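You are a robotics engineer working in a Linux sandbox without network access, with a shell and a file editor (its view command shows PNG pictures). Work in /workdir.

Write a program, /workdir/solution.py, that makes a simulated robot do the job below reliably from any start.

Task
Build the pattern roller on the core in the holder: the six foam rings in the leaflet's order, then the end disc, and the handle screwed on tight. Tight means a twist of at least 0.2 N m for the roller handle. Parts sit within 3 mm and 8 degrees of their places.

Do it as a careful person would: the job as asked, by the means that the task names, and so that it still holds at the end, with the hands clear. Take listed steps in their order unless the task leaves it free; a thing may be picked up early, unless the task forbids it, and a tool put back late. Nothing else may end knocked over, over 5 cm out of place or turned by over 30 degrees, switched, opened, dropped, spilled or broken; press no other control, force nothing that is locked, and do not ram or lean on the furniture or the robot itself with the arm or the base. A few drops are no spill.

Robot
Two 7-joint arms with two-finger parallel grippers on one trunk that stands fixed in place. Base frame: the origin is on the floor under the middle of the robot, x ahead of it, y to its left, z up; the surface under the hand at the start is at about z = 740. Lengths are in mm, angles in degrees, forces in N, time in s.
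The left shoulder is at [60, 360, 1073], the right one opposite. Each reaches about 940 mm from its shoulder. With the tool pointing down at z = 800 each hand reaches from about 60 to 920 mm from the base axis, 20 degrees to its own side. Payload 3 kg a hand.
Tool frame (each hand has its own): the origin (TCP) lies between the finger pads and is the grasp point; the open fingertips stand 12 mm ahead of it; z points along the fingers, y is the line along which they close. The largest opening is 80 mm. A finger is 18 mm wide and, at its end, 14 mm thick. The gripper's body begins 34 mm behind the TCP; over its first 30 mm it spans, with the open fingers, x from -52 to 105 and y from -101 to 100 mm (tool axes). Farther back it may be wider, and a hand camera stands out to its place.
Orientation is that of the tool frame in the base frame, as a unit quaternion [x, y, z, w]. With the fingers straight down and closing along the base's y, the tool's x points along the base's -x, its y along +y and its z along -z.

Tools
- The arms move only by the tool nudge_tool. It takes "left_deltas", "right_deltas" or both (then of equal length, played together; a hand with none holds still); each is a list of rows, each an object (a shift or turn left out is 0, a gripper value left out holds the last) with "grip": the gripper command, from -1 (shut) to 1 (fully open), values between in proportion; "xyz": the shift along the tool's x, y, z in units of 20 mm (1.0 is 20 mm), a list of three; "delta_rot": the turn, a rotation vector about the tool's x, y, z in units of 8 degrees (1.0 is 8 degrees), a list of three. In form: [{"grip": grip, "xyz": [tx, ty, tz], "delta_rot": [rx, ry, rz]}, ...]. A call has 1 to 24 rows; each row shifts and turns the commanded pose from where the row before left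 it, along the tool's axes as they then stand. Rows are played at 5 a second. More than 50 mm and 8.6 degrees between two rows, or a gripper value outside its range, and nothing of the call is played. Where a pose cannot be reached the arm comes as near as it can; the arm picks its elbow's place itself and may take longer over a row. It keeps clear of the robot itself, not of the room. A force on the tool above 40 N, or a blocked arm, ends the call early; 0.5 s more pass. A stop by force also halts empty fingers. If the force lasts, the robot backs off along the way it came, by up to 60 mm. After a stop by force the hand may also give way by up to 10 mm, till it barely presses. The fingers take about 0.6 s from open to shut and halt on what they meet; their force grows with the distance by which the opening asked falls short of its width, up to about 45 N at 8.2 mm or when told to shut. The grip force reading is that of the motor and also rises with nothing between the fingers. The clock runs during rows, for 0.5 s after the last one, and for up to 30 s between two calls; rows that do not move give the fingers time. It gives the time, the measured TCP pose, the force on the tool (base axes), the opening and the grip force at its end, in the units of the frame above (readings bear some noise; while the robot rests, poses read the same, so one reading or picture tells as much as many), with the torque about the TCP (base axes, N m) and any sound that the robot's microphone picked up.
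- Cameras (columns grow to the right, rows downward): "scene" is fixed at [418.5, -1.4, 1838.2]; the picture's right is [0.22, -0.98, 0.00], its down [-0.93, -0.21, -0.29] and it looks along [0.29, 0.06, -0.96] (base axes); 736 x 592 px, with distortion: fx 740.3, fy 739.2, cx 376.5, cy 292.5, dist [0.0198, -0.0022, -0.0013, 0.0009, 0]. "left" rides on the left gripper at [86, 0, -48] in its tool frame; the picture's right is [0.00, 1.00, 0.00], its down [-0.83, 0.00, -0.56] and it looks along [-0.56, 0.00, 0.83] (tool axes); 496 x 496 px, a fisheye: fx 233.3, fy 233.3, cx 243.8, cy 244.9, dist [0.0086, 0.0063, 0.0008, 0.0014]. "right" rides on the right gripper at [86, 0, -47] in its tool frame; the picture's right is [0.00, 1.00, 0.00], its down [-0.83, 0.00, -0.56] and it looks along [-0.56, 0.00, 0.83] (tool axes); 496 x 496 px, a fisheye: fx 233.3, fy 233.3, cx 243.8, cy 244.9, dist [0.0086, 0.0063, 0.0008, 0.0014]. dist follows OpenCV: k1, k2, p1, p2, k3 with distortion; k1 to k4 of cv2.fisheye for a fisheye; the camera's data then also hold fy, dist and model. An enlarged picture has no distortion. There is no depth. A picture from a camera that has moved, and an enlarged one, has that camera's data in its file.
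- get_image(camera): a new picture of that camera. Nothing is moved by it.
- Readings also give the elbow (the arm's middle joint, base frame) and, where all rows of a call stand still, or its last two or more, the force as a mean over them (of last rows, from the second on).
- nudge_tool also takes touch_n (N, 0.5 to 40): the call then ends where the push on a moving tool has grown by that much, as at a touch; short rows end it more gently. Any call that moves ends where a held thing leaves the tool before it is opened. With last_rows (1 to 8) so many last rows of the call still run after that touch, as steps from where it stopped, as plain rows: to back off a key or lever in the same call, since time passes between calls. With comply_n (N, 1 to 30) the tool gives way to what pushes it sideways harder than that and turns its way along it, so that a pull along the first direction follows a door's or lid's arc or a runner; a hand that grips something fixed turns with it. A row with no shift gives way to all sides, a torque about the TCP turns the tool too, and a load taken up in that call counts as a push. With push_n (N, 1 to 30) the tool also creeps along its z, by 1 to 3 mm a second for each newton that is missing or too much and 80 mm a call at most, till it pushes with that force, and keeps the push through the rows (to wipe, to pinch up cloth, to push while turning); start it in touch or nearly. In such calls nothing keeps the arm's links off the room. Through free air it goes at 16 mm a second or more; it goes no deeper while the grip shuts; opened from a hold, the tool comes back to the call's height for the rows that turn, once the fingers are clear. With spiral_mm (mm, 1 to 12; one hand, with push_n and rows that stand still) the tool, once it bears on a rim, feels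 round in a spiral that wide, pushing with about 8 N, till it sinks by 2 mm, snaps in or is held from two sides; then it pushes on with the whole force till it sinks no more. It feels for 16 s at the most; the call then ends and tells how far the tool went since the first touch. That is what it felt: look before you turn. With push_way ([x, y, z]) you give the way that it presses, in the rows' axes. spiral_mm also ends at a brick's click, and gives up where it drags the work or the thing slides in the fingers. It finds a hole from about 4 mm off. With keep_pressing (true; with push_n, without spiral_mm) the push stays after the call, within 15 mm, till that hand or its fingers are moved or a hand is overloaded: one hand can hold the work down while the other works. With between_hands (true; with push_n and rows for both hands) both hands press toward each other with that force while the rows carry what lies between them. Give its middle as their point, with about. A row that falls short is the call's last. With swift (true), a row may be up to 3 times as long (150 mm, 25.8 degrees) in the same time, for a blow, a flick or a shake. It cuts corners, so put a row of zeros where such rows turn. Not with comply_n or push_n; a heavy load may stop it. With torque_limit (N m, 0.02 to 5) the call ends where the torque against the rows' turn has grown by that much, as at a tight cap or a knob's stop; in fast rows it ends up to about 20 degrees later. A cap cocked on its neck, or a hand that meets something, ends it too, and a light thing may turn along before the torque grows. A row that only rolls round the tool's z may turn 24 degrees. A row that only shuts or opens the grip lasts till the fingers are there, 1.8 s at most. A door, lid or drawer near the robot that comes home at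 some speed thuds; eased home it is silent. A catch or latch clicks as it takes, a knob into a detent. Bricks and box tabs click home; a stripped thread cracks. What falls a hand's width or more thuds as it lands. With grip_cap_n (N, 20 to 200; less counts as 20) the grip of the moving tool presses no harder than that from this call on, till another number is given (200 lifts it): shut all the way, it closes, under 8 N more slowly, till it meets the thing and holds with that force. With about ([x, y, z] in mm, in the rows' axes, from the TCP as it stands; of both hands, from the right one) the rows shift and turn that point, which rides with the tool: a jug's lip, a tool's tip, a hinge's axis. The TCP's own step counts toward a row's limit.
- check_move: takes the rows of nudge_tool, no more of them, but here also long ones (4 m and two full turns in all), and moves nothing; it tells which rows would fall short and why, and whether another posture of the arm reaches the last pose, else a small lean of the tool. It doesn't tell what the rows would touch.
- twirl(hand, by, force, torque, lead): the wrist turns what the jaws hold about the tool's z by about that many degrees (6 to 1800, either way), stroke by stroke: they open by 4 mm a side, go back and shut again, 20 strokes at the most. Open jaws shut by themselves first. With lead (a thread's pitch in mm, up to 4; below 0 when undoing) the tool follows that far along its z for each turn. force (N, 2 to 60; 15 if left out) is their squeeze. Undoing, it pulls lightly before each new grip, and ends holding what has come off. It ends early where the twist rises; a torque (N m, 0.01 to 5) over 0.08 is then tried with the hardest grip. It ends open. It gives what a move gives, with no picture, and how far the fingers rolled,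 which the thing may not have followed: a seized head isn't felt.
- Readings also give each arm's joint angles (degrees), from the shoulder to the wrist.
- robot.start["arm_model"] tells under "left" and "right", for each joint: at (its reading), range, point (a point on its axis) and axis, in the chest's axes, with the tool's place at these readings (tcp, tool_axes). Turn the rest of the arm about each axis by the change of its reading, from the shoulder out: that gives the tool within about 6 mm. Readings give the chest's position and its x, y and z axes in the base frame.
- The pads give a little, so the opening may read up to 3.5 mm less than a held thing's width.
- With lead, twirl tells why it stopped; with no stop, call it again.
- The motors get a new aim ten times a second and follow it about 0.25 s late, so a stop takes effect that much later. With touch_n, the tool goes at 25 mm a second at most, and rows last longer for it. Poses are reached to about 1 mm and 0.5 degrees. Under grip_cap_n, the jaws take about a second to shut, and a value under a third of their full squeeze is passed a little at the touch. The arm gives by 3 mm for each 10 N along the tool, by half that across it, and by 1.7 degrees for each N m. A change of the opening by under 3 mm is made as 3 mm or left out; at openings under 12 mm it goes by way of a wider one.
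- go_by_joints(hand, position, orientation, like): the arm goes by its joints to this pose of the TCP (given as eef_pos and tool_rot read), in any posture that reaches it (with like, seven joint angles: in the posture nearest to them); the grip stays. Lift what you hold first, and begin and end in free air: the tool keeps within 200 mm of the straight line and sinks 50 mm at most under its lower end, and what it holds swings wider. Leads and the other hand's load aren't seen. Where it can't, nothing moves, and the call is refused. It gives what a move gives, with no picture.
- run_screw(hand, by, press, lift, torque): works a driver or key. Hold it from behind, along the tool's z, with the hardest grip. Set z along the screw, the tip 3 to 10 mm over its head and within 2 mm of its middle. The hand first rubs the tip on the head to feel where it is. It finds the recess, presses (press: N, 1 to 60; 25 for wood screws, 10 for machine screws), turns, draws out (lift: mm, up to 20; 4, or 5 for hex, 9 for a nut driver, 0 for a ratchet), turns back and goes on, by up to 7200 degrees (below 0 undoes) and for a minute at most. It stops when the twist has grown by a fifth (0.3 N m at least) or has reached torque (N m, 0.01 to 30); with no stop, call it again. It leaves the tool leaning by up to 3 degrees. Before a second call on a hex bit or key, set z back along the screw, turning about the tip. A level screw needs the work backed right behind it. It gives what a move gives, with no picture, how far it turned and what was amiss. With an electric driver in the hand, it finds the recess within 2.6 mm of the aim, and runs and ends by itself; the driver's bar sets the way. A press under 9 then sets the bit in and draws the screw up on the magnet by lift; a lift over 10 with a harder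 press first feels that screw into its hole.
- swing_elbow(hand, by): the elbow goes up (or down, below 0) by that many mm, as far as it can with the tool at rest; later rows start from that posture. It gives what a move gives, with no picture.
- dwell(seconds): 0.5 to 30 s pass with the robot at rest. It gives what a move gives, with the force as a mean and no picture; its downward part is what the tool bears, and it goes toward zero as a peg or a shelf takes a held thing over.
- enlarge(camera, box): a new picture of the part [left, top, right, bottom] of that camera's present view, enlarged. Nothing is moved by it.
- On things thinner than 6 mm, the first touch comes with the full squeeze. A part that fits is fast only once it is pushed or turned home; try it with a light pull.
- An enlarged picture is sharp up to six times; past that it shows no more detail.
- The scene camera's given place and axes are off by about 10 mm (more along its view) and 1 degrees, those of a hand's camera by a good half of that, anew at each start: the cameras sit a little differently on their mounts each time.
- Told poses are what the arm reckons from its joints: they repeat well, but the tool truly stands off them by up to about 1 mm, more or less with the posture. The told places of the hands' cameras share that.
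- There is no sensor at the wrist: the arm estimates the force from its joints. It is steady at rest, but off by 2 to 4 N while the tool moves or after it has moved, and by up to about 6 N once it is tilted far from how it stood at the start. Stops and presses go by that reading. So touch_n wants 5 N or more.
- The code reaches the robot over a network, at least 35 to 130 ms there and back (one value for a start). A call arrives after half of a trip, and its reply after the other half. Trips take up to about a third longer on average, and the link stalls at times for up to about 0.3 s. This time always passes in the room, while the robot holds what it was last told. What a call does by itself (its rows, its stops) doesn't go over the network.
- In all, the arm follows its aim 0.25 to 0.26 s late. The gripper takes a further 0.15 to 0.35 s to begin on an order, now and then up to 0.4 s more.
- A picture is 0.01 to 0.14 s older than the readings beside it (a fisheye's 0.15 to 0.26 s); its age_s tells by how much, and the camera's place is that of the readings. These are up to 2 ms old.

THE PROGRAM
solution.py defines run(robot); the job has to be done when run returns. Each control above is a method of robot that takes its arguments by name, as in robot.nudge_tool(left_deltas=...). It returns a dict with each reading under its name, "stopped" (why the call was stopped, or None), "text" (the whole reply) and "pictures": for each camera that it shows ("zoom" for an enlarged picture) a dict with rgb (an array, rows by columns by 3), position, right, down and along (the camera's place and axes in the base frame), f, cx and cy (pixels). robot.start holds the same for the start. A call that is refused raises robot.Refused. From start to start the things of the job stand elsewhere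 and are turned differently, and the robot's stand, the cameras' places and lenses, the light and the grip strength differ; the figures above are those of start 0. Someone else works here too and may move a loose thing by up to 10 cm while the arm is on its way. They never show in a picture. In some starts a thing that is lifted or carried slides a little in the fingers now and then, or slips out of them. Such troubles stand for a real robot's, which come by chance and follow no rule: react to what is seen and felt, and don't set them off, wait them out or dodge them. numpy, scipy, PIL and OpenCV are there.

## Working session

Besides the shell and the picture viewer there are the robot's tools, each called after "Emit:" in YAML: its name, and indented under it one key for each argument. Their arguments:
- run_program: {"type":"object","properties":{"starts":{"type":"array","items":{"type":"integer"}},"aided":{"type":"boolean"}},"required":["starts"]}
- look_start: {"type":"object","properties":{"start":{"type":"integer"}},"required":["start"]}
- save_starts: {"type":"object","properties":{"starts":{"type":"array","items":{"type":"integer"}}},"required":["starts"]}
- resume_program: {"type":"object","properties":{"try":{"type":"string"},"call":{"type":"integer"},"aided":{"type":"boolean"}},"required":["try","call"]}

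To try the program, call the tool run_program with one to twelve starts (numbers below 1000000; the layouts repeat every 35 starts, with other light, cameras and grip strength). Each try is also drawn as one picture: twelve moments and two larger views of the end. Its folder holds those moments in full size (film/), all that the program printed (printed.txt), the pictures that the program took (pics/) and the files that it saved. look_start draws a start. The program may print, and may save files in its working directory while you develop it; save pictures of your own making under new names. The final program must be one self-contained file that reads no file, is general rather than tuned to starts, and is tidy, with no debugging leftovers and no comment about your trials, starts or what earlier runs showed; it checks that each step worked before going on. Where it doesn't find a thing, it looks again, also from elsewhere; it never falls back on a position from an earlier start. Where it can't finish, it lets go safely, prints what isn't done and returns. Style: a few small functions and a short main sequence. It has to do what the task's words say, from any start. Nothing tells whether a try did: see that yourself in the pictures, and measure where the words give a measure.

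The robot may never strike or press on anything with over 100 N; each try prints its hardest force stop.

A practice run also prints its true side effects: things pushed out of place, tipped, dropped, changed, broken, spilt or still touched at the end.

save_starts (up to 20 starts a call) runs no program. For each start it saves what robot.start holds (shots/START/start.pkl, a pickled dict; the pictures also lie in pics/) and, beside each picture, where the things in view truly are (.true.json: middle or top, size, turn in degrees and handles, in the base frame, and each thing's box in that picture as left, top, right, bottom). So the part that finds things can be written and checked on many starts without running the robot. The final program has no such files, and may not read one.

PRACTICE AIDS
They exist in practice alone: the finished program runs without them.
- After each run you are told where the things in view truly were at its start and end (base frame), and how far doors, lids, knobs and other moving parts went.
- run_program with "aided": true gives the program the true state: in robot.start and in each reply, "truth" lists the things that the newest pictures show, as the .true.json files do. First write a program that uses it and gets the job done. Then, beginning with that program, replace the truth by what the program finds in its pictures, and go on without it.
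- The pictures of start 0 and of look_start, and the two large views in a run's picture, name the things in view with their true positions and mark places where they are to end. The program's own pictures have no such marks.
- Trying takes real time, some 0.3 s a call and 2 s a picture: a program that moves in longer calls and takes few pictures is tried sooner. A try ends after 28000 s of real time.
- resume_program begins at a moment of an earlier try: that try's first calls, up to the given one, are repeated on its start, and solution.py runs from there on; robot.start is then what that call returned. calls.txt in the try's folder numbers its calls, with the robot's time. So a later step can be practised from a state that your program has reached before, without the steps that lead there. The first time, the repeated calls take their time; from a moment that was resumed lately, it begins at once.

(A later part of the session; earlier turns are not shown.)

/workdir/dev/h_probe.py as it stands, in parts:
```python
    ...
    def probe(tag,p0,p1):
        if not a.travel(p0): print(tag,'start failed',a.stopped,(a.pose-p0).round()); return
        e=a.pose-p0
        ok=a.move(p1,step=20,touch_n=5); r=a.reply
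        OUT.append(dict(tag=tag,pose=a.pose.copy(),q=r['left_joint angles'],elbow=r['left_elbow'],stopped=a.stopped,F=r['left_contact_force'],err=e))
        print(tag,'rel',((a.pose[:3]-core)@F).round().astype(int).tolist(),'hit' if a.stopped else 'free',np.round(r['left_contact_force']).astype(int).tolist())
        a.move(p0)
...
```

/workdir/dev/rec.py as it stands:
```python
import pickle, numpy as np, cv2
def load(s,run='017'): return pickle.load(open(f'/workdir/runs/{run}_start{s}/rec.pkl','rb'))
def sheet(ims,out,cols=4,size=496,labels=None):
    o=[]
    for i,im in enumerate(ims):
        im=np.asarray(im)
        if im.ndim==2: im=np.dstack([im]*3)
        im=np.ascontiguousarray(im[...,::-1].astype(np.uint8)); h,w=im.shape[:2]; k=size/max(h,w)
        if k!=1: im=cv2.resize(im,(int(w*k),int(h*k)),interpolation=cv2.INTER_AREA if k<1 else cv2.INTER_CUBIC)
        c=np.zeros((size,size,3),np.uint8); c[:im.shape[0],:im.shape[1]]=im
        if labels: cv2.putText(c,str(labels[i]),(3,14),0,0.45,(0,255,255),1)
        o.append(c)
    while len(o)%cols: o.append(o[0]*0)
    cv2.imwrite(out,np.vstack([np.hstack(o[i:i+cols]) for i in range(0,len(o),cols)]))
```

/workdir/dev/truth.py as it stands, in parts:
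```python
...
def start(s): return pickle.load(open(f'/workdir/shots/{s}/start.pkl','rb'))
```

```bash
cd /workdir; ls; cat dev/sol.py
```

```text
dev
pics
runs
shots
solution.py
start0
tmp
"""Builds the pattern roller: six foam rings and the end disc on the core, the handle screwed on.

A pose is [x, y, z, yaw, pitch, roll] in the base frame (mm, degrees). Unturned, a part stands
as it will on the core, and a hand points down with its camera on the side toward the robot.
"""
import itertools
from collections import namedtuple

import cv2
import numpy as np
from scipy import ndimage
from scipy.linalg import null_space
from scipy.spatial import ConvexHull
from scipy.spatial.distance import cdist
from scipy.spatial.transform import Rotation

TABLE, STUD_TOP, TRAVEL = 740., 957., 1045.
SHOULDER = {'left': np.array([60., 360, 1073]), 'right': np.array([60., -360, 1073])}
TIGHT = .45         # N m asked of the wrist, well over the 0.2 needed
TRIES = 12          # rounds of looking and handling for one part
UP = np.array([0., 0, 1])
TO_TOOL = np.diag([-1., 1, -1])
RANDOM = np.random.default_rng(0)


class Stuck(Exception):
    """The job cannot go on."""


# ---------------------------------------------------------------- geometry

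def unit(vectors):
    return vectors / np.linalg.norm(vectors, axis=-1, keepdims=True)


def frame(poses):
    return Rotation.from_euler('ZYX', np.asarray(poses)[..., 3:], degrees=True).as_matrix()


def placed(points, poses):
    return points @ np.swapaxes(frame(poses), -1, -2) + poses[..., None, :3]


def at_height(pose, z):
    return np.r_[pose[:2], z, pose[3:]]


def moved_with(hand, part, goal):
    """Where a hand that holds a part comes to be when the part goes to the goal."""
    offset = (hand[:3] - part[:3]) @ frame(part) @ frame(goal).T
    return np.r_[goal[:3] + offset, hand[3:] + goal[3:] - part[3:]]


def steps_between(start, end, step):
    count = max(np.linalg.norm((end - start)[:3]) / step, np.linalg.norm((end - start)[3:]) / 7.5)
    return np.linspace(start, end, 2 + int(count))[1:]


def bearing(vector):
    return np.degrees(np.arctan2(vector[1], vector[0]))


def box(xs, ys, zs):
    return np.array(list(itertools.product(xs, ys, zs)), float)


def prism(sides, radius, *heights):
    angles = (np.arange(sides) + .5) * 2 * np.pi / sides
    return np.array([(radius * np.cos(a), radius * np.sin(a), z) for a in angles for z in heights])


def balls(radius, corner, *edges):
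    """Rows of [x, y, z, radius] that fill what the edges span from the corner."""
    points = np.array([corner], float)
    for edge in np.array(edges, float):
        shares = np.linspace(0, 1, 2 + int(np.linalg.norm(edge) / radius))
        points = (points[:, None] + shares[:, None] * edge).reshape(-1, 3)
    return np.c_[points, np.full(len(points), radius)]


def placed_balls(body, pose):
    return np.c_[placed(body[:, :3], pose), body[:, 3]]


# ---------------------------------------------------------------- the things

# A colour is the logarithm of red, green and blue, less their mean.
COLOURS = {'teal': (-.21, .11, .11), 'pale': (.02, .01, -.03), 'wood': (.26, .05, -.3),
           'red': (.69, -.33, -.36), 'orange': (.65, -.04, -.6), 'yellow': (.48, .32, -.78),
           'green': (-.23, .4, -.16), 'blue': (-.44, -.04, .5), 'purple': (.02, -.32, .31)}
DARK = np.full(3, -1 / 3)

# A shape is a list of convex solids: their corners, and how they stand out from what lies around.
Part = namedtuple('Part', 'name colour shape width height seat')


def tint(colour):
    return unit(np.subtract(COLOURS[colour], COLOURS['teal']))


def holed_part(name, colour, radius, height, seat):
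    top, hole = height / 2, DARK - tint(colour) / 2
    shape = [(prism(24, radius, -top, top), tint(colour)),
             (prism(4, 13.1, top), hole), (prism(4, 12, top - 1), hole)]
    return Part(name, colour, shape, 2 * radius + 1, height, seat)


LEAFLET_ORDER = ('red', 'orange', 'yellow', 'green', 'blue', 'purple')
RINGS = [holed_part(f'{colour} ring', colour, 24.3, 18, 837 + 18 * level)
         for level, colour in enumerate(LEAFLET_ORDER)]
DISC = holed_part('end disc', 'wood', 23.3, 10, 941)
HANDLE = Part('handle', 'wood', [(np.vstack([prism(6, 15, -33, 33), prism(6, 13, -35, 35)]),
                                  tint('wood'))], 28, 70, 981)
PLATE = [(box((-40, 40), (-55, 55), (0, 7)), tint('wood'))]
SHAFT = [(box((-8, 8), (-8, 8), (88, 201)), tint('wood'))]
PADS = [(np.vstack([box((-9, 9), (40.3 * side, 48.8 * side), (4.9, -8.8)),
                    box((-5.5, 5.5), (40.3 * side, 48.8 * side), (-11.8,))]), DARK)
        for side in (-1, 1)]

HAND = np.vstack([balls(22, (0, -81, 55), (0, 162, 0), (0, 0, 34)),
                  balls(20, (34, 0, 58), (0, 0, 10)), balls(22, (-93, 0, 65), (63, 0, 28)),
                  balls(47, (0, 0, 132), (0, 0, 122)),
                  balls(26, (-16, -66, 130), (32, 0, 0), (0, 132, 0))])
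LEAFLET = balls(16, (10, -215, 0), (130, 0, 256), (0, 430, 0))


def core_body(core, filled):
    """Holder and core, with parts on it up to the height filled."""
    return placed_balls(np.vstack([
        balls(8, (-33, -48, 0), (66, 0, 0), (0, 96, 0)), balls(35, (0, 0, 5), (0, 0, 25)),
        balls(27.5, (0, 0, 50), (0, 0, filled - TABLE - 62)), balls(12, (0, 0, 90), (0, 0, 117))]),
        core)


# ---------------------------------------------------------------- seeing

CELL = 4.
GRID = box(np.arange(150, 1250, CELL), np.arange(-850, 850, CELL), [TABLE]).reshape(275, -1, 3)


def project(picture, points):
    axes = np.array([picture[name] for name in ('right', 'down', 'along')])
    local = (points - picture['position']) @ axes.T
    off_axis = np.hypot(local[..., 0], local[..., 1]) + 1e-9
    angle = np.arctan2(off_axis, local[..., 2])
    if picture.get('model') == 'fisheye':
        bent = angle * np.polyval([*picture['dist'][::-1], 1], angle ** 2)
    else:
        bent = np.tan(np.minimum(angle, 1.5))
    focal = picture['f'], picture.get('fy', picture['f'])
    return local[..., :2] * (bent / off_axis)[..., None] * focal + (picture['cx'], picture['cy'])


def sample(picture, image, points):
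    """What the image shows at a two-dimensional array of points in the room."""
    return cv2.remap(image, np.float32(project(picture, points)), None, cv2.INTER_LINEAR)


def logged(picture):
    return np.log(cv2.GaussianBlur(np.float32(picture['rgb']), (0, 0), .7) + 10)


def colour_maps(picture, points):
    """For each colour, which of the points show it."""
    seen = sample(picture, logged(picture), points)
    offsets = (seen - seen.mean(-1, keepdims=True))[..., None, :] - list(COLOURS.values())
    nearest = np.linalg.norm(offsets, axis=-1).argmin(-1)
    return {colour: nearest == index for index, colour in enumerate(COLOURS)}


def outline(corners, eye, count=40):
    """Points around a convex solid as seen from the eye, and the directions into it."""
    rays = corners - eye
    middle = rays.mean(0)
    rim = corners[ConvexHull(rays @ null_space([middle]) / (rays @ middle)[:, None]).vertices]
    edges = np.roll(rim, -1, 0) - rim
    ends = np.r_[0, np.cumsum(np.linalg.norm(edges, axis=1))]
    steps = np.interp((np.arange(count) + .5) / count, ends / ends[-1], range(len(ends)))
    points = rim[steps.astype(int)] + steps[:, None] % 1 * edges[steps.astype(int)]
    normals = unit(np.cross(edges[steps.astype(int)], points - eye))
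    return np.stack([points, normals * np.sign(normals @ middle)[:, None]])


def fit(picture, shape, pose, spread):
    """Searches around the pose for the one that lays the shape's outline on the picture's edges.

    Gives that pose and the share of the outline that the picture bears out.
    """
    image, scatter = logged(picture), np.diag(np.square(spread))
    tints = np.repeat([solid_tint for _, solid_tint in shape], 40, axis=0)
    pixel = np.linalg.norm(pose[:3] - picture['position']) / picture['f']
    for width in np.geomspace(max(*spread[:3], 3), 1.2 * pixel, 20):
        poses = np.vstack([pose, RANDOM.multivariate_normal(pose, scatter, 200)])
        eye = (picture['position'] - pose[:3]) @ frame(pose)
        points, inward = np.hstack([outline(corners, eye) for corners, _ in shape])
        inner, outer = (sample(picture, image, placed(points + side * inward, poses))
                        for side in (width, -width))
        contrast = ((inner - outer) * tints).sum(-1)
        best = poses[np.argsort(np.arcsinh(10 * contrast).sum(1))[-25:]]
        pose, scatter = best.mean(0), .3 * scatter + np.cov(best.T)
    return pose, np.mean(contrast[0] > .06)


def blobs(picture, core):
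    """Colour and place of every small thing that the picture shows on the table."""
    covered = np.zeros(picture['rgb'].shape[:2], np.float32)
    for corners in (box((-46, 46), (-61, 61), (0, 12)), prism(12, 36, 0, 215)):
        rim = cv2.convexHull(np.int32(project(picture, placed(corners, core))))
        cv2.fillConvexPoly(covered, rim, 1)
    points = GRID + 10 * UP
    maps, clear = colour_maps(picture, points), sample(picture, covered, points) < .5
    for colour in ('wood', *LEAFLET_ORDER):
        labels, count = ndimage.label(ndimage.uniform_filter(1. * (maps[colour] & clear), 6) > .5)
        for blob in (labels == label for label in range(1, count + 1)):
            if 300 < blob.sum() * CELL ** 2 < 7000:
                around = ndimage.binary_dilation(blob, iterations=8) & ~blob & clear
                if maps['teal'][around].mean() > .3:
                    yield colour, points[blob].mean(0)


def leaflet_pose(bare):
    """The leaflet's foot cuts a square notch, 420 mm wide, into the bare table."""
    offsets = box(*[np.arange(-70, 71) * CELL] * 2, [0])
    scores = []
    for yaw in range(0, 360, 2):
        back, side, _ = (offsets @ frame([0, 0, 0, yaw, 0, 0])).T
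        inside, near = ((-rim < back) & (back < 150) & (abs(side) < 210 + rim) for rim in (0, 30))
        kernel = (near & ~inside) / np.sum(near & ~inside) - inside / np.sum(inside)
        match = cv2.filter2D(np.float32(bare), -1, kernel.reshape(141, 141),
                             borderType=cv2.BORDER_CONSTANT)
        scores.append((match.max(), *GRID.reshape(-1, 3)[match.argmax()], yaw, 0, 0))
    return np.array(max(scores)[1:])


def core_guess(pictures):
    """The spot over which the pictures show wood all the way up."""
    votes = sum(1 * colour_maps(picture, GRID + height * UP)['wood']
                for picture in pictures for height in range(0, 200, 20))
    return np.r_[GRID.reshape(-1, 3)[ndimage.uniform_filter(1. * votes, 3).argmax()], 0, 0, 0]


# ---------------------------------------------------------------- the arms

def arm_body(side, pose):
    """Balls around hand, wrist and forearm, and by how much the pose is within reach."""
    shoulder, axis, outward = SHOULDER[side], frame(pose)[:, 2], np.sign(SHOULDER[side][1])
    top = pose[:3] + 207 * axis
    level = unit((top - shoulder) * [1, 1, 0])
    ahead = level - .35 * UP
    wrist = top - 88 * unit(ahead - ahead @ axis * axis)
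    span, line = np.linalg.norm(wrist - shoulder), unit(wrist - shoulder)
    along = np.clip((span ** 2 + 327 ** 2 - 393 ** 2) / (2 * span), -327, 327)
    elbow = shoulder + along * line + np.sqrt(327 ** 2 - along ** 2) * unit(UP - line[2] * line)
    inward = np.cross(level, UP) * outward
    body = np.vstack([placed_balls(HAND, pose), balls(57, wrist, 75 * inward),
                      balls(57, wrist + 60 * inward, elbow - wrist - 60 * inward)])
    twist = (pose[3] - bearing(level)) * outward
    return body, min(714 - span, span - 330, twist + 200, 110 - twist)


class Arm:
    """One arm with its fingers and its camera."""

    def __init__(self, robot, side):
        self.robot, self.side, self.pose = robot, side, np.zeros(6)
        self.camera_shift, self.camera_turn = np.zeros(3), np.eye(3)
        self.note(robot.start)

    def note(self, reply):
        self.stopped, self.gap = reply['stopped'], reply[f'{self.side}_finger_gap']
        axes = Rotation.from_quat(reply[f'{self.side}_tool_rot']).as_matrix() @ TO_TOOL
        angles = Rotation.from_matrix(axes).as_euler('ZYX', degrees=True)
        angles[0] += 360 * round((self.pose[3] - angles[0]) / 360)
        self.pose = np.r_[reply[f'{self.side}_eef_pos'], angles]

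    def nudge(self, rows, **options):
        self.note(self.robot.nudge_tool(**{f'{self.side}_deltas': rows}, **options))

    def move(self, *poses, step=45, **options):
        """Goes straight from pose to pose, and tells whether it got there."""
        way = [self.pose]
        for pose in (*poses, poses[-1]):
            way.extend(steps_between(way[-1], pose, step))
        for first in range(0, len(way) - 1, 20):
            leg = np.array(way[first:first + 21])
            axes = frame(leg) @ TO_TOOL
            turns = Rotation.from_matrix(axes[:-1].swapaxes(1, 2) @ axes[1:]).as_rotvec(degrees=True)
            self.nudge([{'xyz': list(shift @ tool / 20), 'delta_rot': list(turn / 8)}
                        for shift, tool, turn in zip(np.diff(leg[:, :3], axis=0), axes, turns)],
                       **options)
            if self.stopped or np.linalg.norm(self.pose - leg[-1]) > 15:
                return False
        return True

    def travel(self, pose):
        """Goes up, across above all things and down, and then corrects what is left."""
        start, end = (at_height(p, max(p[2], TRAVEL)) for p in (self.pose, pose))
        way = steps_between(start, end, 40)
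        for point in way[:-1]:
            for _ in range(40):
                if arm_body(self.side, point)[1] < 0 and point[0] > 500:
                    point[:2] += 5 * unit(SHOULDER[self.side][:2] - point[:2])
        return self.move(start, *way, pose) and self.move(pose)

    def lookout(self, number=0):
        mirror = np.sign(SHOULDER[self.side][1])
        return LOOKOUTS[number] * [1, mirror, 1, mirror, 1, 1]

    def go_to_lookout(self, number=0):
        pose = self.lookout(number)
        if np.linalg.norm(self.pose - pose) > 15 and not any(self.travel(pose) for _ in range(3)):
            raise Stuck(f'the {self.side} arm is blocked')

    def jaws(self, gap):
        self.nudge([{'grip': gap / 40 - 1}])

    def holds(self, part):
        return abs(self.gap - part.width) < 7

    def look(self, point=None, radius=0):
        """The camera's whole picture, or an enlarged one of what lies around a point."""
        picture = self.corrected(self.robot.get_image(camera=self.side)['pictures'][self.side])
        if point is None:
            return picture
        half = 1.1 * picture['f'] * radius / np.linalg.norm(point[:3] - picture['position'])
        half, middle = np.clip(half, 30, 150), project(picture, point[:3])
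        middle = np.clip(middle, half, picture['rgb'].shape[0] - 1 - half)
        area = [int(edge) for edge in (*middle - half, *middle + half)]
        return self.corrected(self.robot.enlarge(camera=self.side, box=area)['pictures']['zoom'])

    def corrected(self, picture):
        tcp, axes = self.pose[:3], frame(self.pose)
        turn = axes @ self.camera_turn @ axes.T
        return dict(picture, position=tcp + turn @ (picture['position'] - tcp - axes @ self.camera_shift),
                    **{name: turn @ picture[name] for name in ('right', 'down', 'along')})

    def calibrate(self):
        """Finds how the camera truly sits from where it sees the open finger pads."""
        self.jaws(80)
        for number in range(len(LOOKOUTS)):
            self.go_to_lookout(number)
            seen, support = fit(self.look(), PADS, self.pose, (6, 6, 6, .7, 0, .7))
            if support > .85:
                self.camera_shift = (seen - self.pose)[:3] @ frame(self.pose)
                self.camera_turn = frame(seen).T @ frame(self.pose)
                return
        raise Stuck(f'the {self.side} camera does not show its fingers')


# ---------------------------------------------------------------- finding things

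LOOKOUTS = np.array([[440., 400, 1150, -35, -12, 0], [640, 330, 1120, -60, -5, 0],
                     [400, 240, 1150, 0, -12, 0], [560, 480, 1150, -110, -12, 0]])
Scene = namedtuple('Scene', 'pose obstacles spots')


def find_core(arms):
    for number in range(len(LOOKOUTS)):
        for arm in arms:
            arm.go_to_lookout(number)
        guess = core_guess([arm.look() for arm in arms])
        arm = nearest_arm(arms, guess)
        picture = arm.look(guess, 90)
        core, support = max((fit(picture, PLATE, guess + [0, 0, 0, yaw, 0, 0], (8, 8, 0, 25, 0, 0))
                             for yaw in (-60, 0, 60)), key=lambda found: found[1])
        for arm in arms:
            arm.go_to_lookout()
        if support > .55 and (core := measure_core(nearest_arm(arms, core), core)) is not None:
            return core
    raise Stuck('the core was not found')


def measure_core(arm, core):
    """Looks at the core from four sides, so that what the camera has wrong cancels out."""
    shifts, outward = [], np.sign(SHOULDER[arm.side][1])
    for twist in (90, 0, -90, -180):
        yaw = bearing(core[:3] - SHOULDER[arm.side]) + twist * outward
        if arm.travel(np.r_[core[:2], 1020, yaw, 0, 0]):
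            picture, across = arm.look(core[:3] + 150 * UP, 70), frame(arm.pose)[:2, 1]
            plate, _ = fit(picture, PLATE, core, (4, 4, 0, 3, 0, 0))
            shaft, support = fit(picture, SHAFT, plate, (3, 3, 0, 0, 0, 0))
            if support > .4:
                shifts.append([*2 * across * (across @ (shaft - core)[:2]), 0, plate[3] - core[3], 0, 0])
    arm.go_to_lookout()
    return core + np.mean(shifts, axis=0) if len(shifts) == 4 else None


def nearest_arm(arms, pose):
    return min(arms, key=lambda arm: np.linalg.norm(pose[:3] - SHOULDER[arm.side]))


def plain_end_first(picture, pose):
    """Turns a lying handle's pose round if the end that faces the camera shows it to be wrong."""
    toward = unit(picture['position'] - pose[:3]) @ frame(pose)[:, 2]
    middle, around = (np.median(sample(picture, logged(picture), placed(
        prism(12, radius, 35 * np.sign(toward)), pose)[None]).mean(-1)) for radius in (1.5, 8))
    hole = around - middle > .15
    wrong = abs(toward) > .4 and hole == (toward > 0)
    return pose + [0, 0, 0, 180 * wrong, 0, 0]


def identify(arm, part, point):
    """The pose of the part that fits best to a blob of its colour, and how well."""
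    picture = arm.look(point, 70)
    lying = [(13, yaw, -90) for yaw in (-45, 45)] if part is HANDLE else []
    fits = []
    for height, yaw, pitch in [(part.height / 2, 0, 0), *lying]:
        ray = picture['position'] - point
        guess = np.r_[point + ray * (TABLE + height - point[2]) / ray[2], yaw, pitch, 0]
        fits.append(fit(picture, part.shape, guess, (5, 5, 0, 30, 0, 0)))
    pose, support = max(fits, key=lambda found: found[1])
    return plain_end_first(picture, pose) if pose[4] else pose, support


def free_spots(bare):
    """Places with bare table all around, those between the arms first."""
    clear = CELL * ndimage.distance_transform_edt(ndimage.uniform_filter(1. * bare, 6) > .5)
    spots = GRID[::14, ::14][clear[::14, ::14] > 85]
    return sorted(spots, key=lambda spot: np.hypot(spot[0] - 480, spot[1]))[:8]


def survey(arms, core, part):
    """Finds the part, what else stands about, and free places on the table."""
    things, bare = [], False
    for number in range(len(LOOKOUTS)):
        fits = []
        for arm in arms:
            arm.go_to_lookout(number)
            picture = arm.look()
            bare = bare | colour_maps(picture, GRID)['teal']
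            for colour, point in blobs(picture, core):
                things.append([*point[:2], TABLE + 3, 36 if colour == 'wood' else 30])
                if colour == part.colour:
                    fits.append(identify(arm, part, point))
        pose, support = max(fits, key=lambda found: found[1], default=(None, 0))
        if support > .65:
            others = [thing for thing in things if np.linalg.norm(thing[:2] - pose[:2]) > 35]
            leaflet = placed_balls(LEAFLET, leaflet_pose(bare))
            return Scene(pose, np.vstack([leaflet, *others]), free_spots(bare))
    raise Stuck(f'the {part.name} was not found')


def seated(arms, core, part):
    """Whether a camera sees the part at its height on the core, measured from the holder."""
    for arm in arms:
        picture = arm.look(at_height(core, 870), 170)
        plate, _ = fit(picture, PLATE, core, (4, 4, 0, 0, 0, 0))
        seen, support = fit(picture, part.shape[:1], at_height(plate, part.seat), (1, 1, 5, 0, 0, 0))
        if support > .55 and abs(seen[2] - part.seat) < 3:
            return True
    return False


# ---------------------------------------------------------------- planning

Plan = namedtuple('Plan', 'room arm pick put goal')
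LEANS = (0, -10, 10, -20, 20, -28, 30, 40)


def opening(part):
    return part.width + 20


def room(arm, pose, gap, obstacles):
    """How many mm the arm has to spare at the pose, as to its reach and to things in the way."""
    body, slack = arm_body(arm.side, pose)
    slack = min(slack, arm_body(arm.side, at_height(pose, TRAVEL))[1])
    least = min(20, 3 * slack, (body[:, 2] - body[:, 3]).min() - TABLE + 8)
    if least < 0:
        return least - 20
    fingers = [balls(9, (0, side * (gap / 2 + 7), -5), (0, side * 12, 36)) for side in (-1, 1)]
    body = np.vstack([body, placed_balls(np.vstack(fingers), pose)])
    return min(least, (cdist(body[:, :3], obstacles[:, :3]) - body[:, 3:] - obstacles[:, 3]).min())


def grips(part, pose):
    """Hand poses that take the part with the fingertips just off the table."""
    every = 180 if pose[4] else 60 if part is HANDLE else 10
    for twist, lean in itertools.product(range(-540, 540, every), LEANS):
        hand = np.array([0, 0, 0, pose[3] + twist, lean, 0])
        pads = pose[:3] + frame(pose)[:, 2] * (22 if part is HANDLE else 0)
        lowest = TABLE + 2 + 9 * (np.cos(np.radians(lean)) + abs(np.sin(np.radians(lean))))
        hand[:3] = np.r_[pads[:2], max(pads[2], lowest)] + 3 * frame(hand)[:, 2]
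        if abs(hand[3]) < 240:
            yield hand


def best_plan(arms, part, pose, picks, goals, at_pick, at_put):
    """The pick and the goal that leave the most room, with the hand as upright as may be."""
    def awkward(hand):
        return .15 * abs(hand[4]) + .02 * abs(hand[3]) + RANDOM.random()

    gap, best, best_value = opening(part), Plan(-np.inf, *[None] * 4), -np.inf
    options = [(room(arm, pick, gap, at_pick[arm]), awkward(pick), arm, pick)
               for pick in picks for arm in arms]
    for spare, cost, arm, pick in sorted(options, key=lambda option: option[1] - option[0]):
        if spare - cost <= best_value + 3 or spare < -15:
            break
        for goal in goals:
            put = moved_with(pick, pose, goal)
            if abs(put[3]) < 240:
                least = min(spare, room(arm, put, gap, at_put[arm]))
                value = least - cost - .01 * abs(put[3])
                if value > best_value:
                    best, best_value = Plan(least, arm, pick, put, goal), value
    return best


def choose(arms, core, part, scene):
    """Plans the part's next move: on to the core, the handle upright first, or else into the open."""
    def on_table(height, pitch):
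        return [np.r_[spot[:2], TABLE + height, yaw, pitch, 0]
                for spot in scene.spots for yaw in range(-540, 540, 30)]

    pose, picks = scene.pose, list(grips(part, scene.pose))
    around = {arm: np.vstack([scene.obstacles, arm_body(other.side, other.lookout())[0]])
              for arm, other in itertools.permutations(arms)}
    with_core = {arm: np.vstack([around[arm], core_body(core, part.seat - part.height / 2)])
                 for arm in arms}
    if pose[4]:
        fit_for_it = [pick for pick in picks if pick[4] <= -20 and np.cos(np.radians(pick[3] - pose[3])) > 0]
        plan = best_plan(arms, part, pose, fit_for_it, on_table(35, 0), with_core, with_core)
    else:
        fit_for_it = [pick for pick in picks if part is not HANDLE or not pick[4]]
        goals = [np.r_[core[:2], max(part.seat, 925), core[3] + twist, 0, 0]
                 for twist in range(-720, 720, 30 if part is HANDLE else 90)]
        plan = best_plan(arms, part, pose, fit_for_it, goals, with_core, around)
    if plan.room < 4:
        aside = best_plan(arms, part, pose, picks, on_table(pose[2] - TABLE, pose[4]), with_core, with_core)
        plan = aside if aside.room > plan.room + 2 else plan
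    if plan.room < -10:
        raise Stuck(f'the {part.name} cannot be reached')
    return plan
```

```bash
cd /workdir; cat dev/build.sh; cat dev/t_plan.py; cat dev/h_probe.py
```

```text
#!/bin/bash
# build.sh [harness ...]: solution.py = dev/sol.py + harnesses
cd /workdir; cat dev/sol.py "$@" > solution.py; python3 -c "import ast;ast.parse(open('solution.py').read())"
import sys,time,os; sys.path.insert(0,'dev')
from rec import *
from truth import *
from sol import *
from t_survey import calibrate, NAME
class R: pass
def layouts():
    if os.path.exists('tmp/layouts.pkl'): return pickle.load(open('tmp/layouts.pkl','rb'))
    out=[]
    for s in range(35):
        st=start(s); T=truth(s); get=lambda n:([t for k,t in T.items() if n in k]+[None])[0]
        pics=[calibrate(st['pictures'][c],np.array(st[c+'_eef_pos']),Rotation.from_quat(st[c+'_tool_rot']).as_matrix())[0] for c in ('left','right')]
        bare=np.any([colour_maps(p,GRID)['teal'] for p in pics],0)
        core=np.r_[get('core')['centre'][:2],740,0,0,0] if get('core') else np.array([660.,0,740,0,0,0])
        P=[np.r_[get(n)['centre'],get(n)['yaw'],0,0] for n in [*NAME.values(),'disc']]
        h=get('handle'); P.append(np.r_[h['centre'],(h['yaw']+360)%360-180,-90,0])
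        out.append((core,leaflet_pose(bare),bare,P))
    pickle.dump(out,open('tmp/layouts.pkl','wb')); return out
r=R(); r.start=start(0); arms=[Arm(r,s) for s in SHOULDER]
PARTS=[*RINGS,DISC,HANDLE]
def sim(core,L,bare,P,k,pose):
    part=PARTS[k]; o=[]
    for rnd in range(5):
        ob=np.vstack([placed_balls(LEAFLET,L)]+[[*p[:2],743,36 if j>5 else 30] for j,p in enumerate(P) if j>k])
        b=bare.copy()
        for p in P[:k]: b|=np.linalg.norm(GRID[...,:2]-p[:2],axis=-1)<45
        try: plan=choose(arms,core,part,Scene(pose,ob,free_spots(b)))
        except Stuck: return o+['STUCK'],-99
        o.append((plan.arm.side[0],round(plan.room),int(plan.pick[3]),int(plan.pick[4]),'>',int(plan.put[3]),'core' if plan.goal[2]>900 else 'tab'))
        if plan.goal[2]>900: return o,min(a[1] for a in o)
        pose=plan.goal.copy(); pose[3]=(pose[3]+180)%360-180
    return o+['LOOP'],-99
if __name__=='__main__':
    t0=time.time()
    for s,(core,L,bare,P) in enumerate(layouts()):
        for k in range(8):
            t=time.time(); o,m=sim(core,L,bare,P,k,P[k])
            if m<10 or len(o)>1+(k==7) or time.time()-t>8: print(s,PARTS[k].name,'core',core[:2],'at',P[k][[0,1,3]],*[' '.join(map(str,a)) if isinstance(a,tuple) else a for a in o],'%.0fs'%(time.time()-t),sep=' | ',flush=True)
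    print(time.time()-t0)

import pickle
_note=Arm.note
def note(s,reply): _note(s,reply); s.reply=reply
Arm.note=note
def run(robot):
    arms=[Arm(robot,s) for s in SHOULDER]
    for a in arms: a.go_to_lookout()
    a=arms[0]; a.jaws(10); core=np.array([660.,200,740]); H=bearing(core-SHOULDER['left']); F=frame([0,0,0,H,0,0]); OUT=[]
    def at(along,lat,z,yaw,pitch): return np.r_[(core+F@[along,lat,0])[:2],z,H+yaw,pitch,0]
    def probe(tag,p0,p1):
        if not a.travel(p0): print(tag,'start failed',a.stopped,(a.pose-p0).round()); return
        e=a.pose-p0
        ok=a.move(p1,step=20,touch_n=5); r=a.reply
        OUT.append(dict(tag=tag,pose=a.pose.copy(),q=r['left_joint angles'],elbow=r['left_elbow'],stopped=a.stopped,F=r['left_contact_force'],err=e))
        print(tag,'rel',((a.pose[:3]-core)@F).round().astype(int).tolist(),'hit' if a.stopped else 'free',np.round(r['left_contact_force']).astype(int).tolist())
        a.move(p0)
    for along in (90,130,170,205,235):
        probe(f'out{along}',at(along,185,784,-180,25),at(along,20,784,-180,25))
        probe(f'in{along}',at(along,-140,784,-180,25),at(along,0,784,-180,25))
    for along in (90,130):
        for lat in (-30,0,30,60,90,115):
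            probe(f'down{along},{lat}',at(along,lat,850,0,0) if along>120 else at(along,lat,850,-180,0),at(along,lat,778,0,0) if along>120 else at(along,lat,778,-180,0))
    for z in (885,812):
        for yaw in range(-180,120,30):
            probe(f'body{z},{yaw}',at(-150,0,z,yaw,0),at(-30,0,z,yaw,0))
    a.go_to_lookout()
    pickle.dump(OUT,open('probe.pkl','wb'))
    print('settle',np.abs([o['err'] for o in OUT]).max(0).round(2),np.std([o['err'] for o in OUT],0).round(2))
```

```bash
cd /workdir; python3 - <<'E'
import pickle,numpy as np
np.set_printoptions(suppress=True,precision=1,linewidth=200)
O=pickle.load(open('runs/018_start22/probe.pkl','rb'))
for o in O:
    print(o['tag'].ljust(14),o['pose'].round(1),np.round(o['q']).astype(int),np.round(o['elbow']).astype(int),'hit' if o['stopped'] else 'free',np.round(o['F']).astype(int))
st=pickle.load(open('shots/22/start.pkl','rb'))
am=st['arm_model']['left']
print(type(am), am if isinstance(am,list) else am.keys())
import json
print(json.dumps(am,default=lambda x:np.asarray(x).tolist()))
E
ls runs/018_start22 runs/018_start22/film | head -40
```

```text
out90          [ 764.1  238.2  784.7 -194.3   24.8    0.6] [   2   47    7  103  -11    5 -178] [ 347  341 1227] hit [ 0 -1  0]
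in90           [ 715.7  100.4  793.3 -195.9   25.7    0.5] [  10   46    9  104  -44    7 -139] [ 337  301 1235] hit [-2  0 -1]
out130         [ 805.3  281.4  786.8 -193.8   25.3   -0.7] [  -7   52   12   94  -23   10 -173] [ 359  378 1202] hit [-2  0  0]
in130          [ 755.6   56.5  787.  -195.9   25.2    0.5] [  10   54   14   89  -41   16 -143] [ 355  289 1194] hit [-2 -1 -1]
out170         [ 857.3  279.7  789.5 -193.6   25.4   -0.4] [  -9   61   18   78  -27   20 -174] [ 374  386 1157] hit [-2 -1 -1]
in170          [ 796.5   54.   787.3 -196.1   25.3    0.8] [   7   61   18   77  -40   22 -149] [ 368  295 1158] hit [-4 -2 -2]
out205         [ 889.7  264.   787.6 -193.7   25.2   -0.4] [  -8   69   22   63  -29   27 -174] [ 384  375 1114] hit [-2  0  1]
in205          [ 851.7   78.5  788.4 -195.7   25.2    0.7] [   5   71   23   60  -37   30 -158] [ 379  299 1106] hit [-2  0  1]
down90,-30     [ 746.   146.3  797.7 -195.2    1.1    0.1] [  10   50   10   84  -10   45 -172] [ 349  298 1211] hit [-2  0 -2]
down90,0       [ 753.6  174.8  799.2 -194.8    1.2    0.4] [   6   50   11   85  -11   45 -174] [ 351  313 1213] hit [-3  0  0]
down90,30      [ 761.2  204.6  800.6 -195.1    1.4   -0.1] [   3   50   11   85  -12   45 -176] [ 353  327 1213] hit [0 0 1]
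down90,60      [ 768.8  233.4  801.  -195.2    0.8   -0.2] [   1   51   12   84  -13   46 -178] [ 355  339 1211] hit [-1  0  1]
down90,90      [ 776.8  261.6  802.2 -194.6    1.3    0.1] [  -2   51   12   83  -13   46 -180] [ 357  353 1209] hit [-3  1  1]
down90,115     [ 780.   289.   784.4 -194.9    0.7    0. ] [  -4   54   12   82  -14   46 -182] [ 362  364 1196] free [-1 -1  0]
down130,-30    [777.9 136.7 777.7 -14.8  -0.1   0. ] [22 60 -8 70  8 51 -1] [ 354  250 1163] free [-1 -2  0]
down130,0      [785.5 166.6 778.2 -14.9  -0.2  -0.3] [20 59 -7 70  9 51 -4] [ 358  263 1164] free [-2  0  1]
down130,30     [793.4 196.1 778.5 -15.1   0.2  -0.1] [18 60 -8 70  9 51 -7] [ 362  273 1162] free [-4 -1  0]
down130,60     [801.4 224.6 779.1 -14.6   0.2   0.4] [16 60 -9 69  9 52 -8] [ 365  283 1159] free [-2 -1 -1]
down130,90     [808.7 253.9 778.1 -14.7   0.2  -0.3] [ 14  61  -9  68  10  52 -11] [ 370  296 1156] free [-1 -1 -1]
down130,115    [815.2 277.6 777.  -14.9  -0.   -0.3] [ 12  62  -9  66  10  53 -13] [ 373  307 1151] free [-3 -2 -1]
body885,-180   [ 555.9  227.9  885.1 -194.9    0.3   -0.2] [  11   12    4  135   -2   33 -179] [ 200  327 1366] hit [-3  0  0]
body885,-150   [ 630.6  207.7  885.2 -164.9    0.2   -0.1] [   9   22    6  119   -4   39 -147] [ 251  322 1335] free [-3  0 -1]
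body885,-120   [ 611.5  211.6  885.4 -135.2    0.4    0. ] [   6   19   10  123   -6   38 -116] [ 240  329 1344] hit [-2 -3 -1]
body885,-90    [ 557.3  227.   885.6 -104.8    0.1   -0.1] [  2  12  13 134  -5  34 -86] [ 204  337 1365] hit [-4  1  2]
body885,-60    [616.  213.3 884.2 -74.5  -0.3   0. ] [  1  20  14 122  -7  38 -55] [ 245  337 1341] hit [-4  1  1]
body885,-30    [589.  217.7 884.8 -44.8  -0.   -0.1] [ -1  17  16 128  -7  36 -25] [ 228  340 1353] hit [-1  0  2]
body885,0      [604.3 214.9 886.1 -14.9  -0.1  -0.1] [ -2  19  17 124  -9  38   6] [ 238  343 1347] hit [-1  1  0]
body885,30     [620.6 212.1 884.7  15.2  -0.1  -0.1] [ -3  22  18 121 -10  39  37] [ 250  344 1338] hit [-2  0  2]
body885,60     [611.6 212.6 885.2  44.9  -0.2  -0.3] [ -6  20  21 123 -12  38  68] [ 245  350 1342] hit [-2  0  1]
body885,90     [556.6 228.  884.5  75.5  -0.   -0.3] [-10  13  24 135  -9  34  97] [ 207  351 1364] hit [-3 -1  1]
body812,-180   [ 547.6  229.7  812.3 -194.9    0.1   -0. ] [  15   21    0  136    0   23 -180] [ 243  311 1339] hit [-4  1  0]
body812,-150   [ 610.4  213.7  811.1 -164.6   -0.     0.2] [  12   28    2  123   -2   29 -148] [ 276  309 1313] hit [-3  1  0]
body812,-120   [ 586.   218.6  811.3 -135.2    0.4    0.4] [  11   25    4  128   -4   26 -117] [ 264  315 1324] hit [-3 -2  0]
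body812,-90    [ 555.2  227.8  812.1 -104.7    0.     0. ] [  7  22   7 134  -7  24 -85] [ 251  326 1336] hit [-5  1  1]
body812,-60    [585.  220.6 811.6 -74.9  -0.2   0.3] [  5  25   9 128  -9  27 -54] [ 267  330 1323] hit [-4 -1  1]
body812,-30    [608.1 213.3 812.5 -45.2  -0.4   0.4] [  4  28  11 123 -11  29 -22] [ 279  331 1313] hit [-3  1 -1]
body812,0      [602.9 215.8 811.6 -14.9  -0.2   0. ] [  2  28  13 124 -12  29   8] [ 278  336 1315] hit [-5  0  0]
body812,30     [613.4 212.9 811.5  15.3  -0.3  -0.3] [  0  29  14 122 -13  30  39] [ 284  339 1309] hit [-4  0  2]
body812,60     [605.8 213.5 811.8  45.   -0.    0.1] [ -2  29  16 123 -16  30  71] [ 283  346 1311] hit [-3  0  1]
body812,90     [554.5 228.  812.5  75.    0.1  -0.3] [ -7  23  19 134 -18  25 102] [ 257  355 1334] hit [-3 -1  1]
<class 'dict'> dict_keys(['at', 'range', 'point', 'axis', 'slides', 'tcp', 'tool_axes'])
{"at": [-4.29, -23.26, 1.6, 138.6, 0.71, 64.68, -3.11], "range": [[-164.0, 164.0], [-99.0, 99.0], [-164.0, 164.0], [6.0, 174.0], [-164.0, 164.0], [-33.0, 179.0], [-209.0, 119.0]], "point": [[60.0, 360.0, 0.0], [60.0, 360.0, 0.0], [-64.4, 350.7, 290.3], [11.3, 354.0, 322.9], [393.1, 373.9, 233.1], [393.1, 373.9, 233.1], [481.0, 378.6, 126.0]], "axis": [[0.0, 0.0, -1.0], [-0.0748, 0.9972, 0.0], [0.3938, 0.0296, -0.9187], [-0.0492, 0.9987, 0.011], [-0.9024, -0.0492, 0.4281], [-0.0546, 0.9985, -0.0003], [0.0005, 0.0003, 1.0]], "slides": [false, false, false, false, false, false, false], "tcp": [480.9, 378.6, 26.0], "tool_axes": [[-1.0, -0.0003, 0.0005], [-0.0003, 1.0, -0.0003], [-0.0005, -0.0003, -1.0]]}
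runs/018_start22:
calls.txt
film
film.png
pics
printed.txt
probe.pkl
solution.py

runs/018_start22/film:
00_0s.png
01_29s.png
02_55s.png
03_73s.png
04_95s.png
05_121s.png
06_155s.png
07_196s.png
08_251s.png
09_296s.png
10_373s.png
11_449s.png
```

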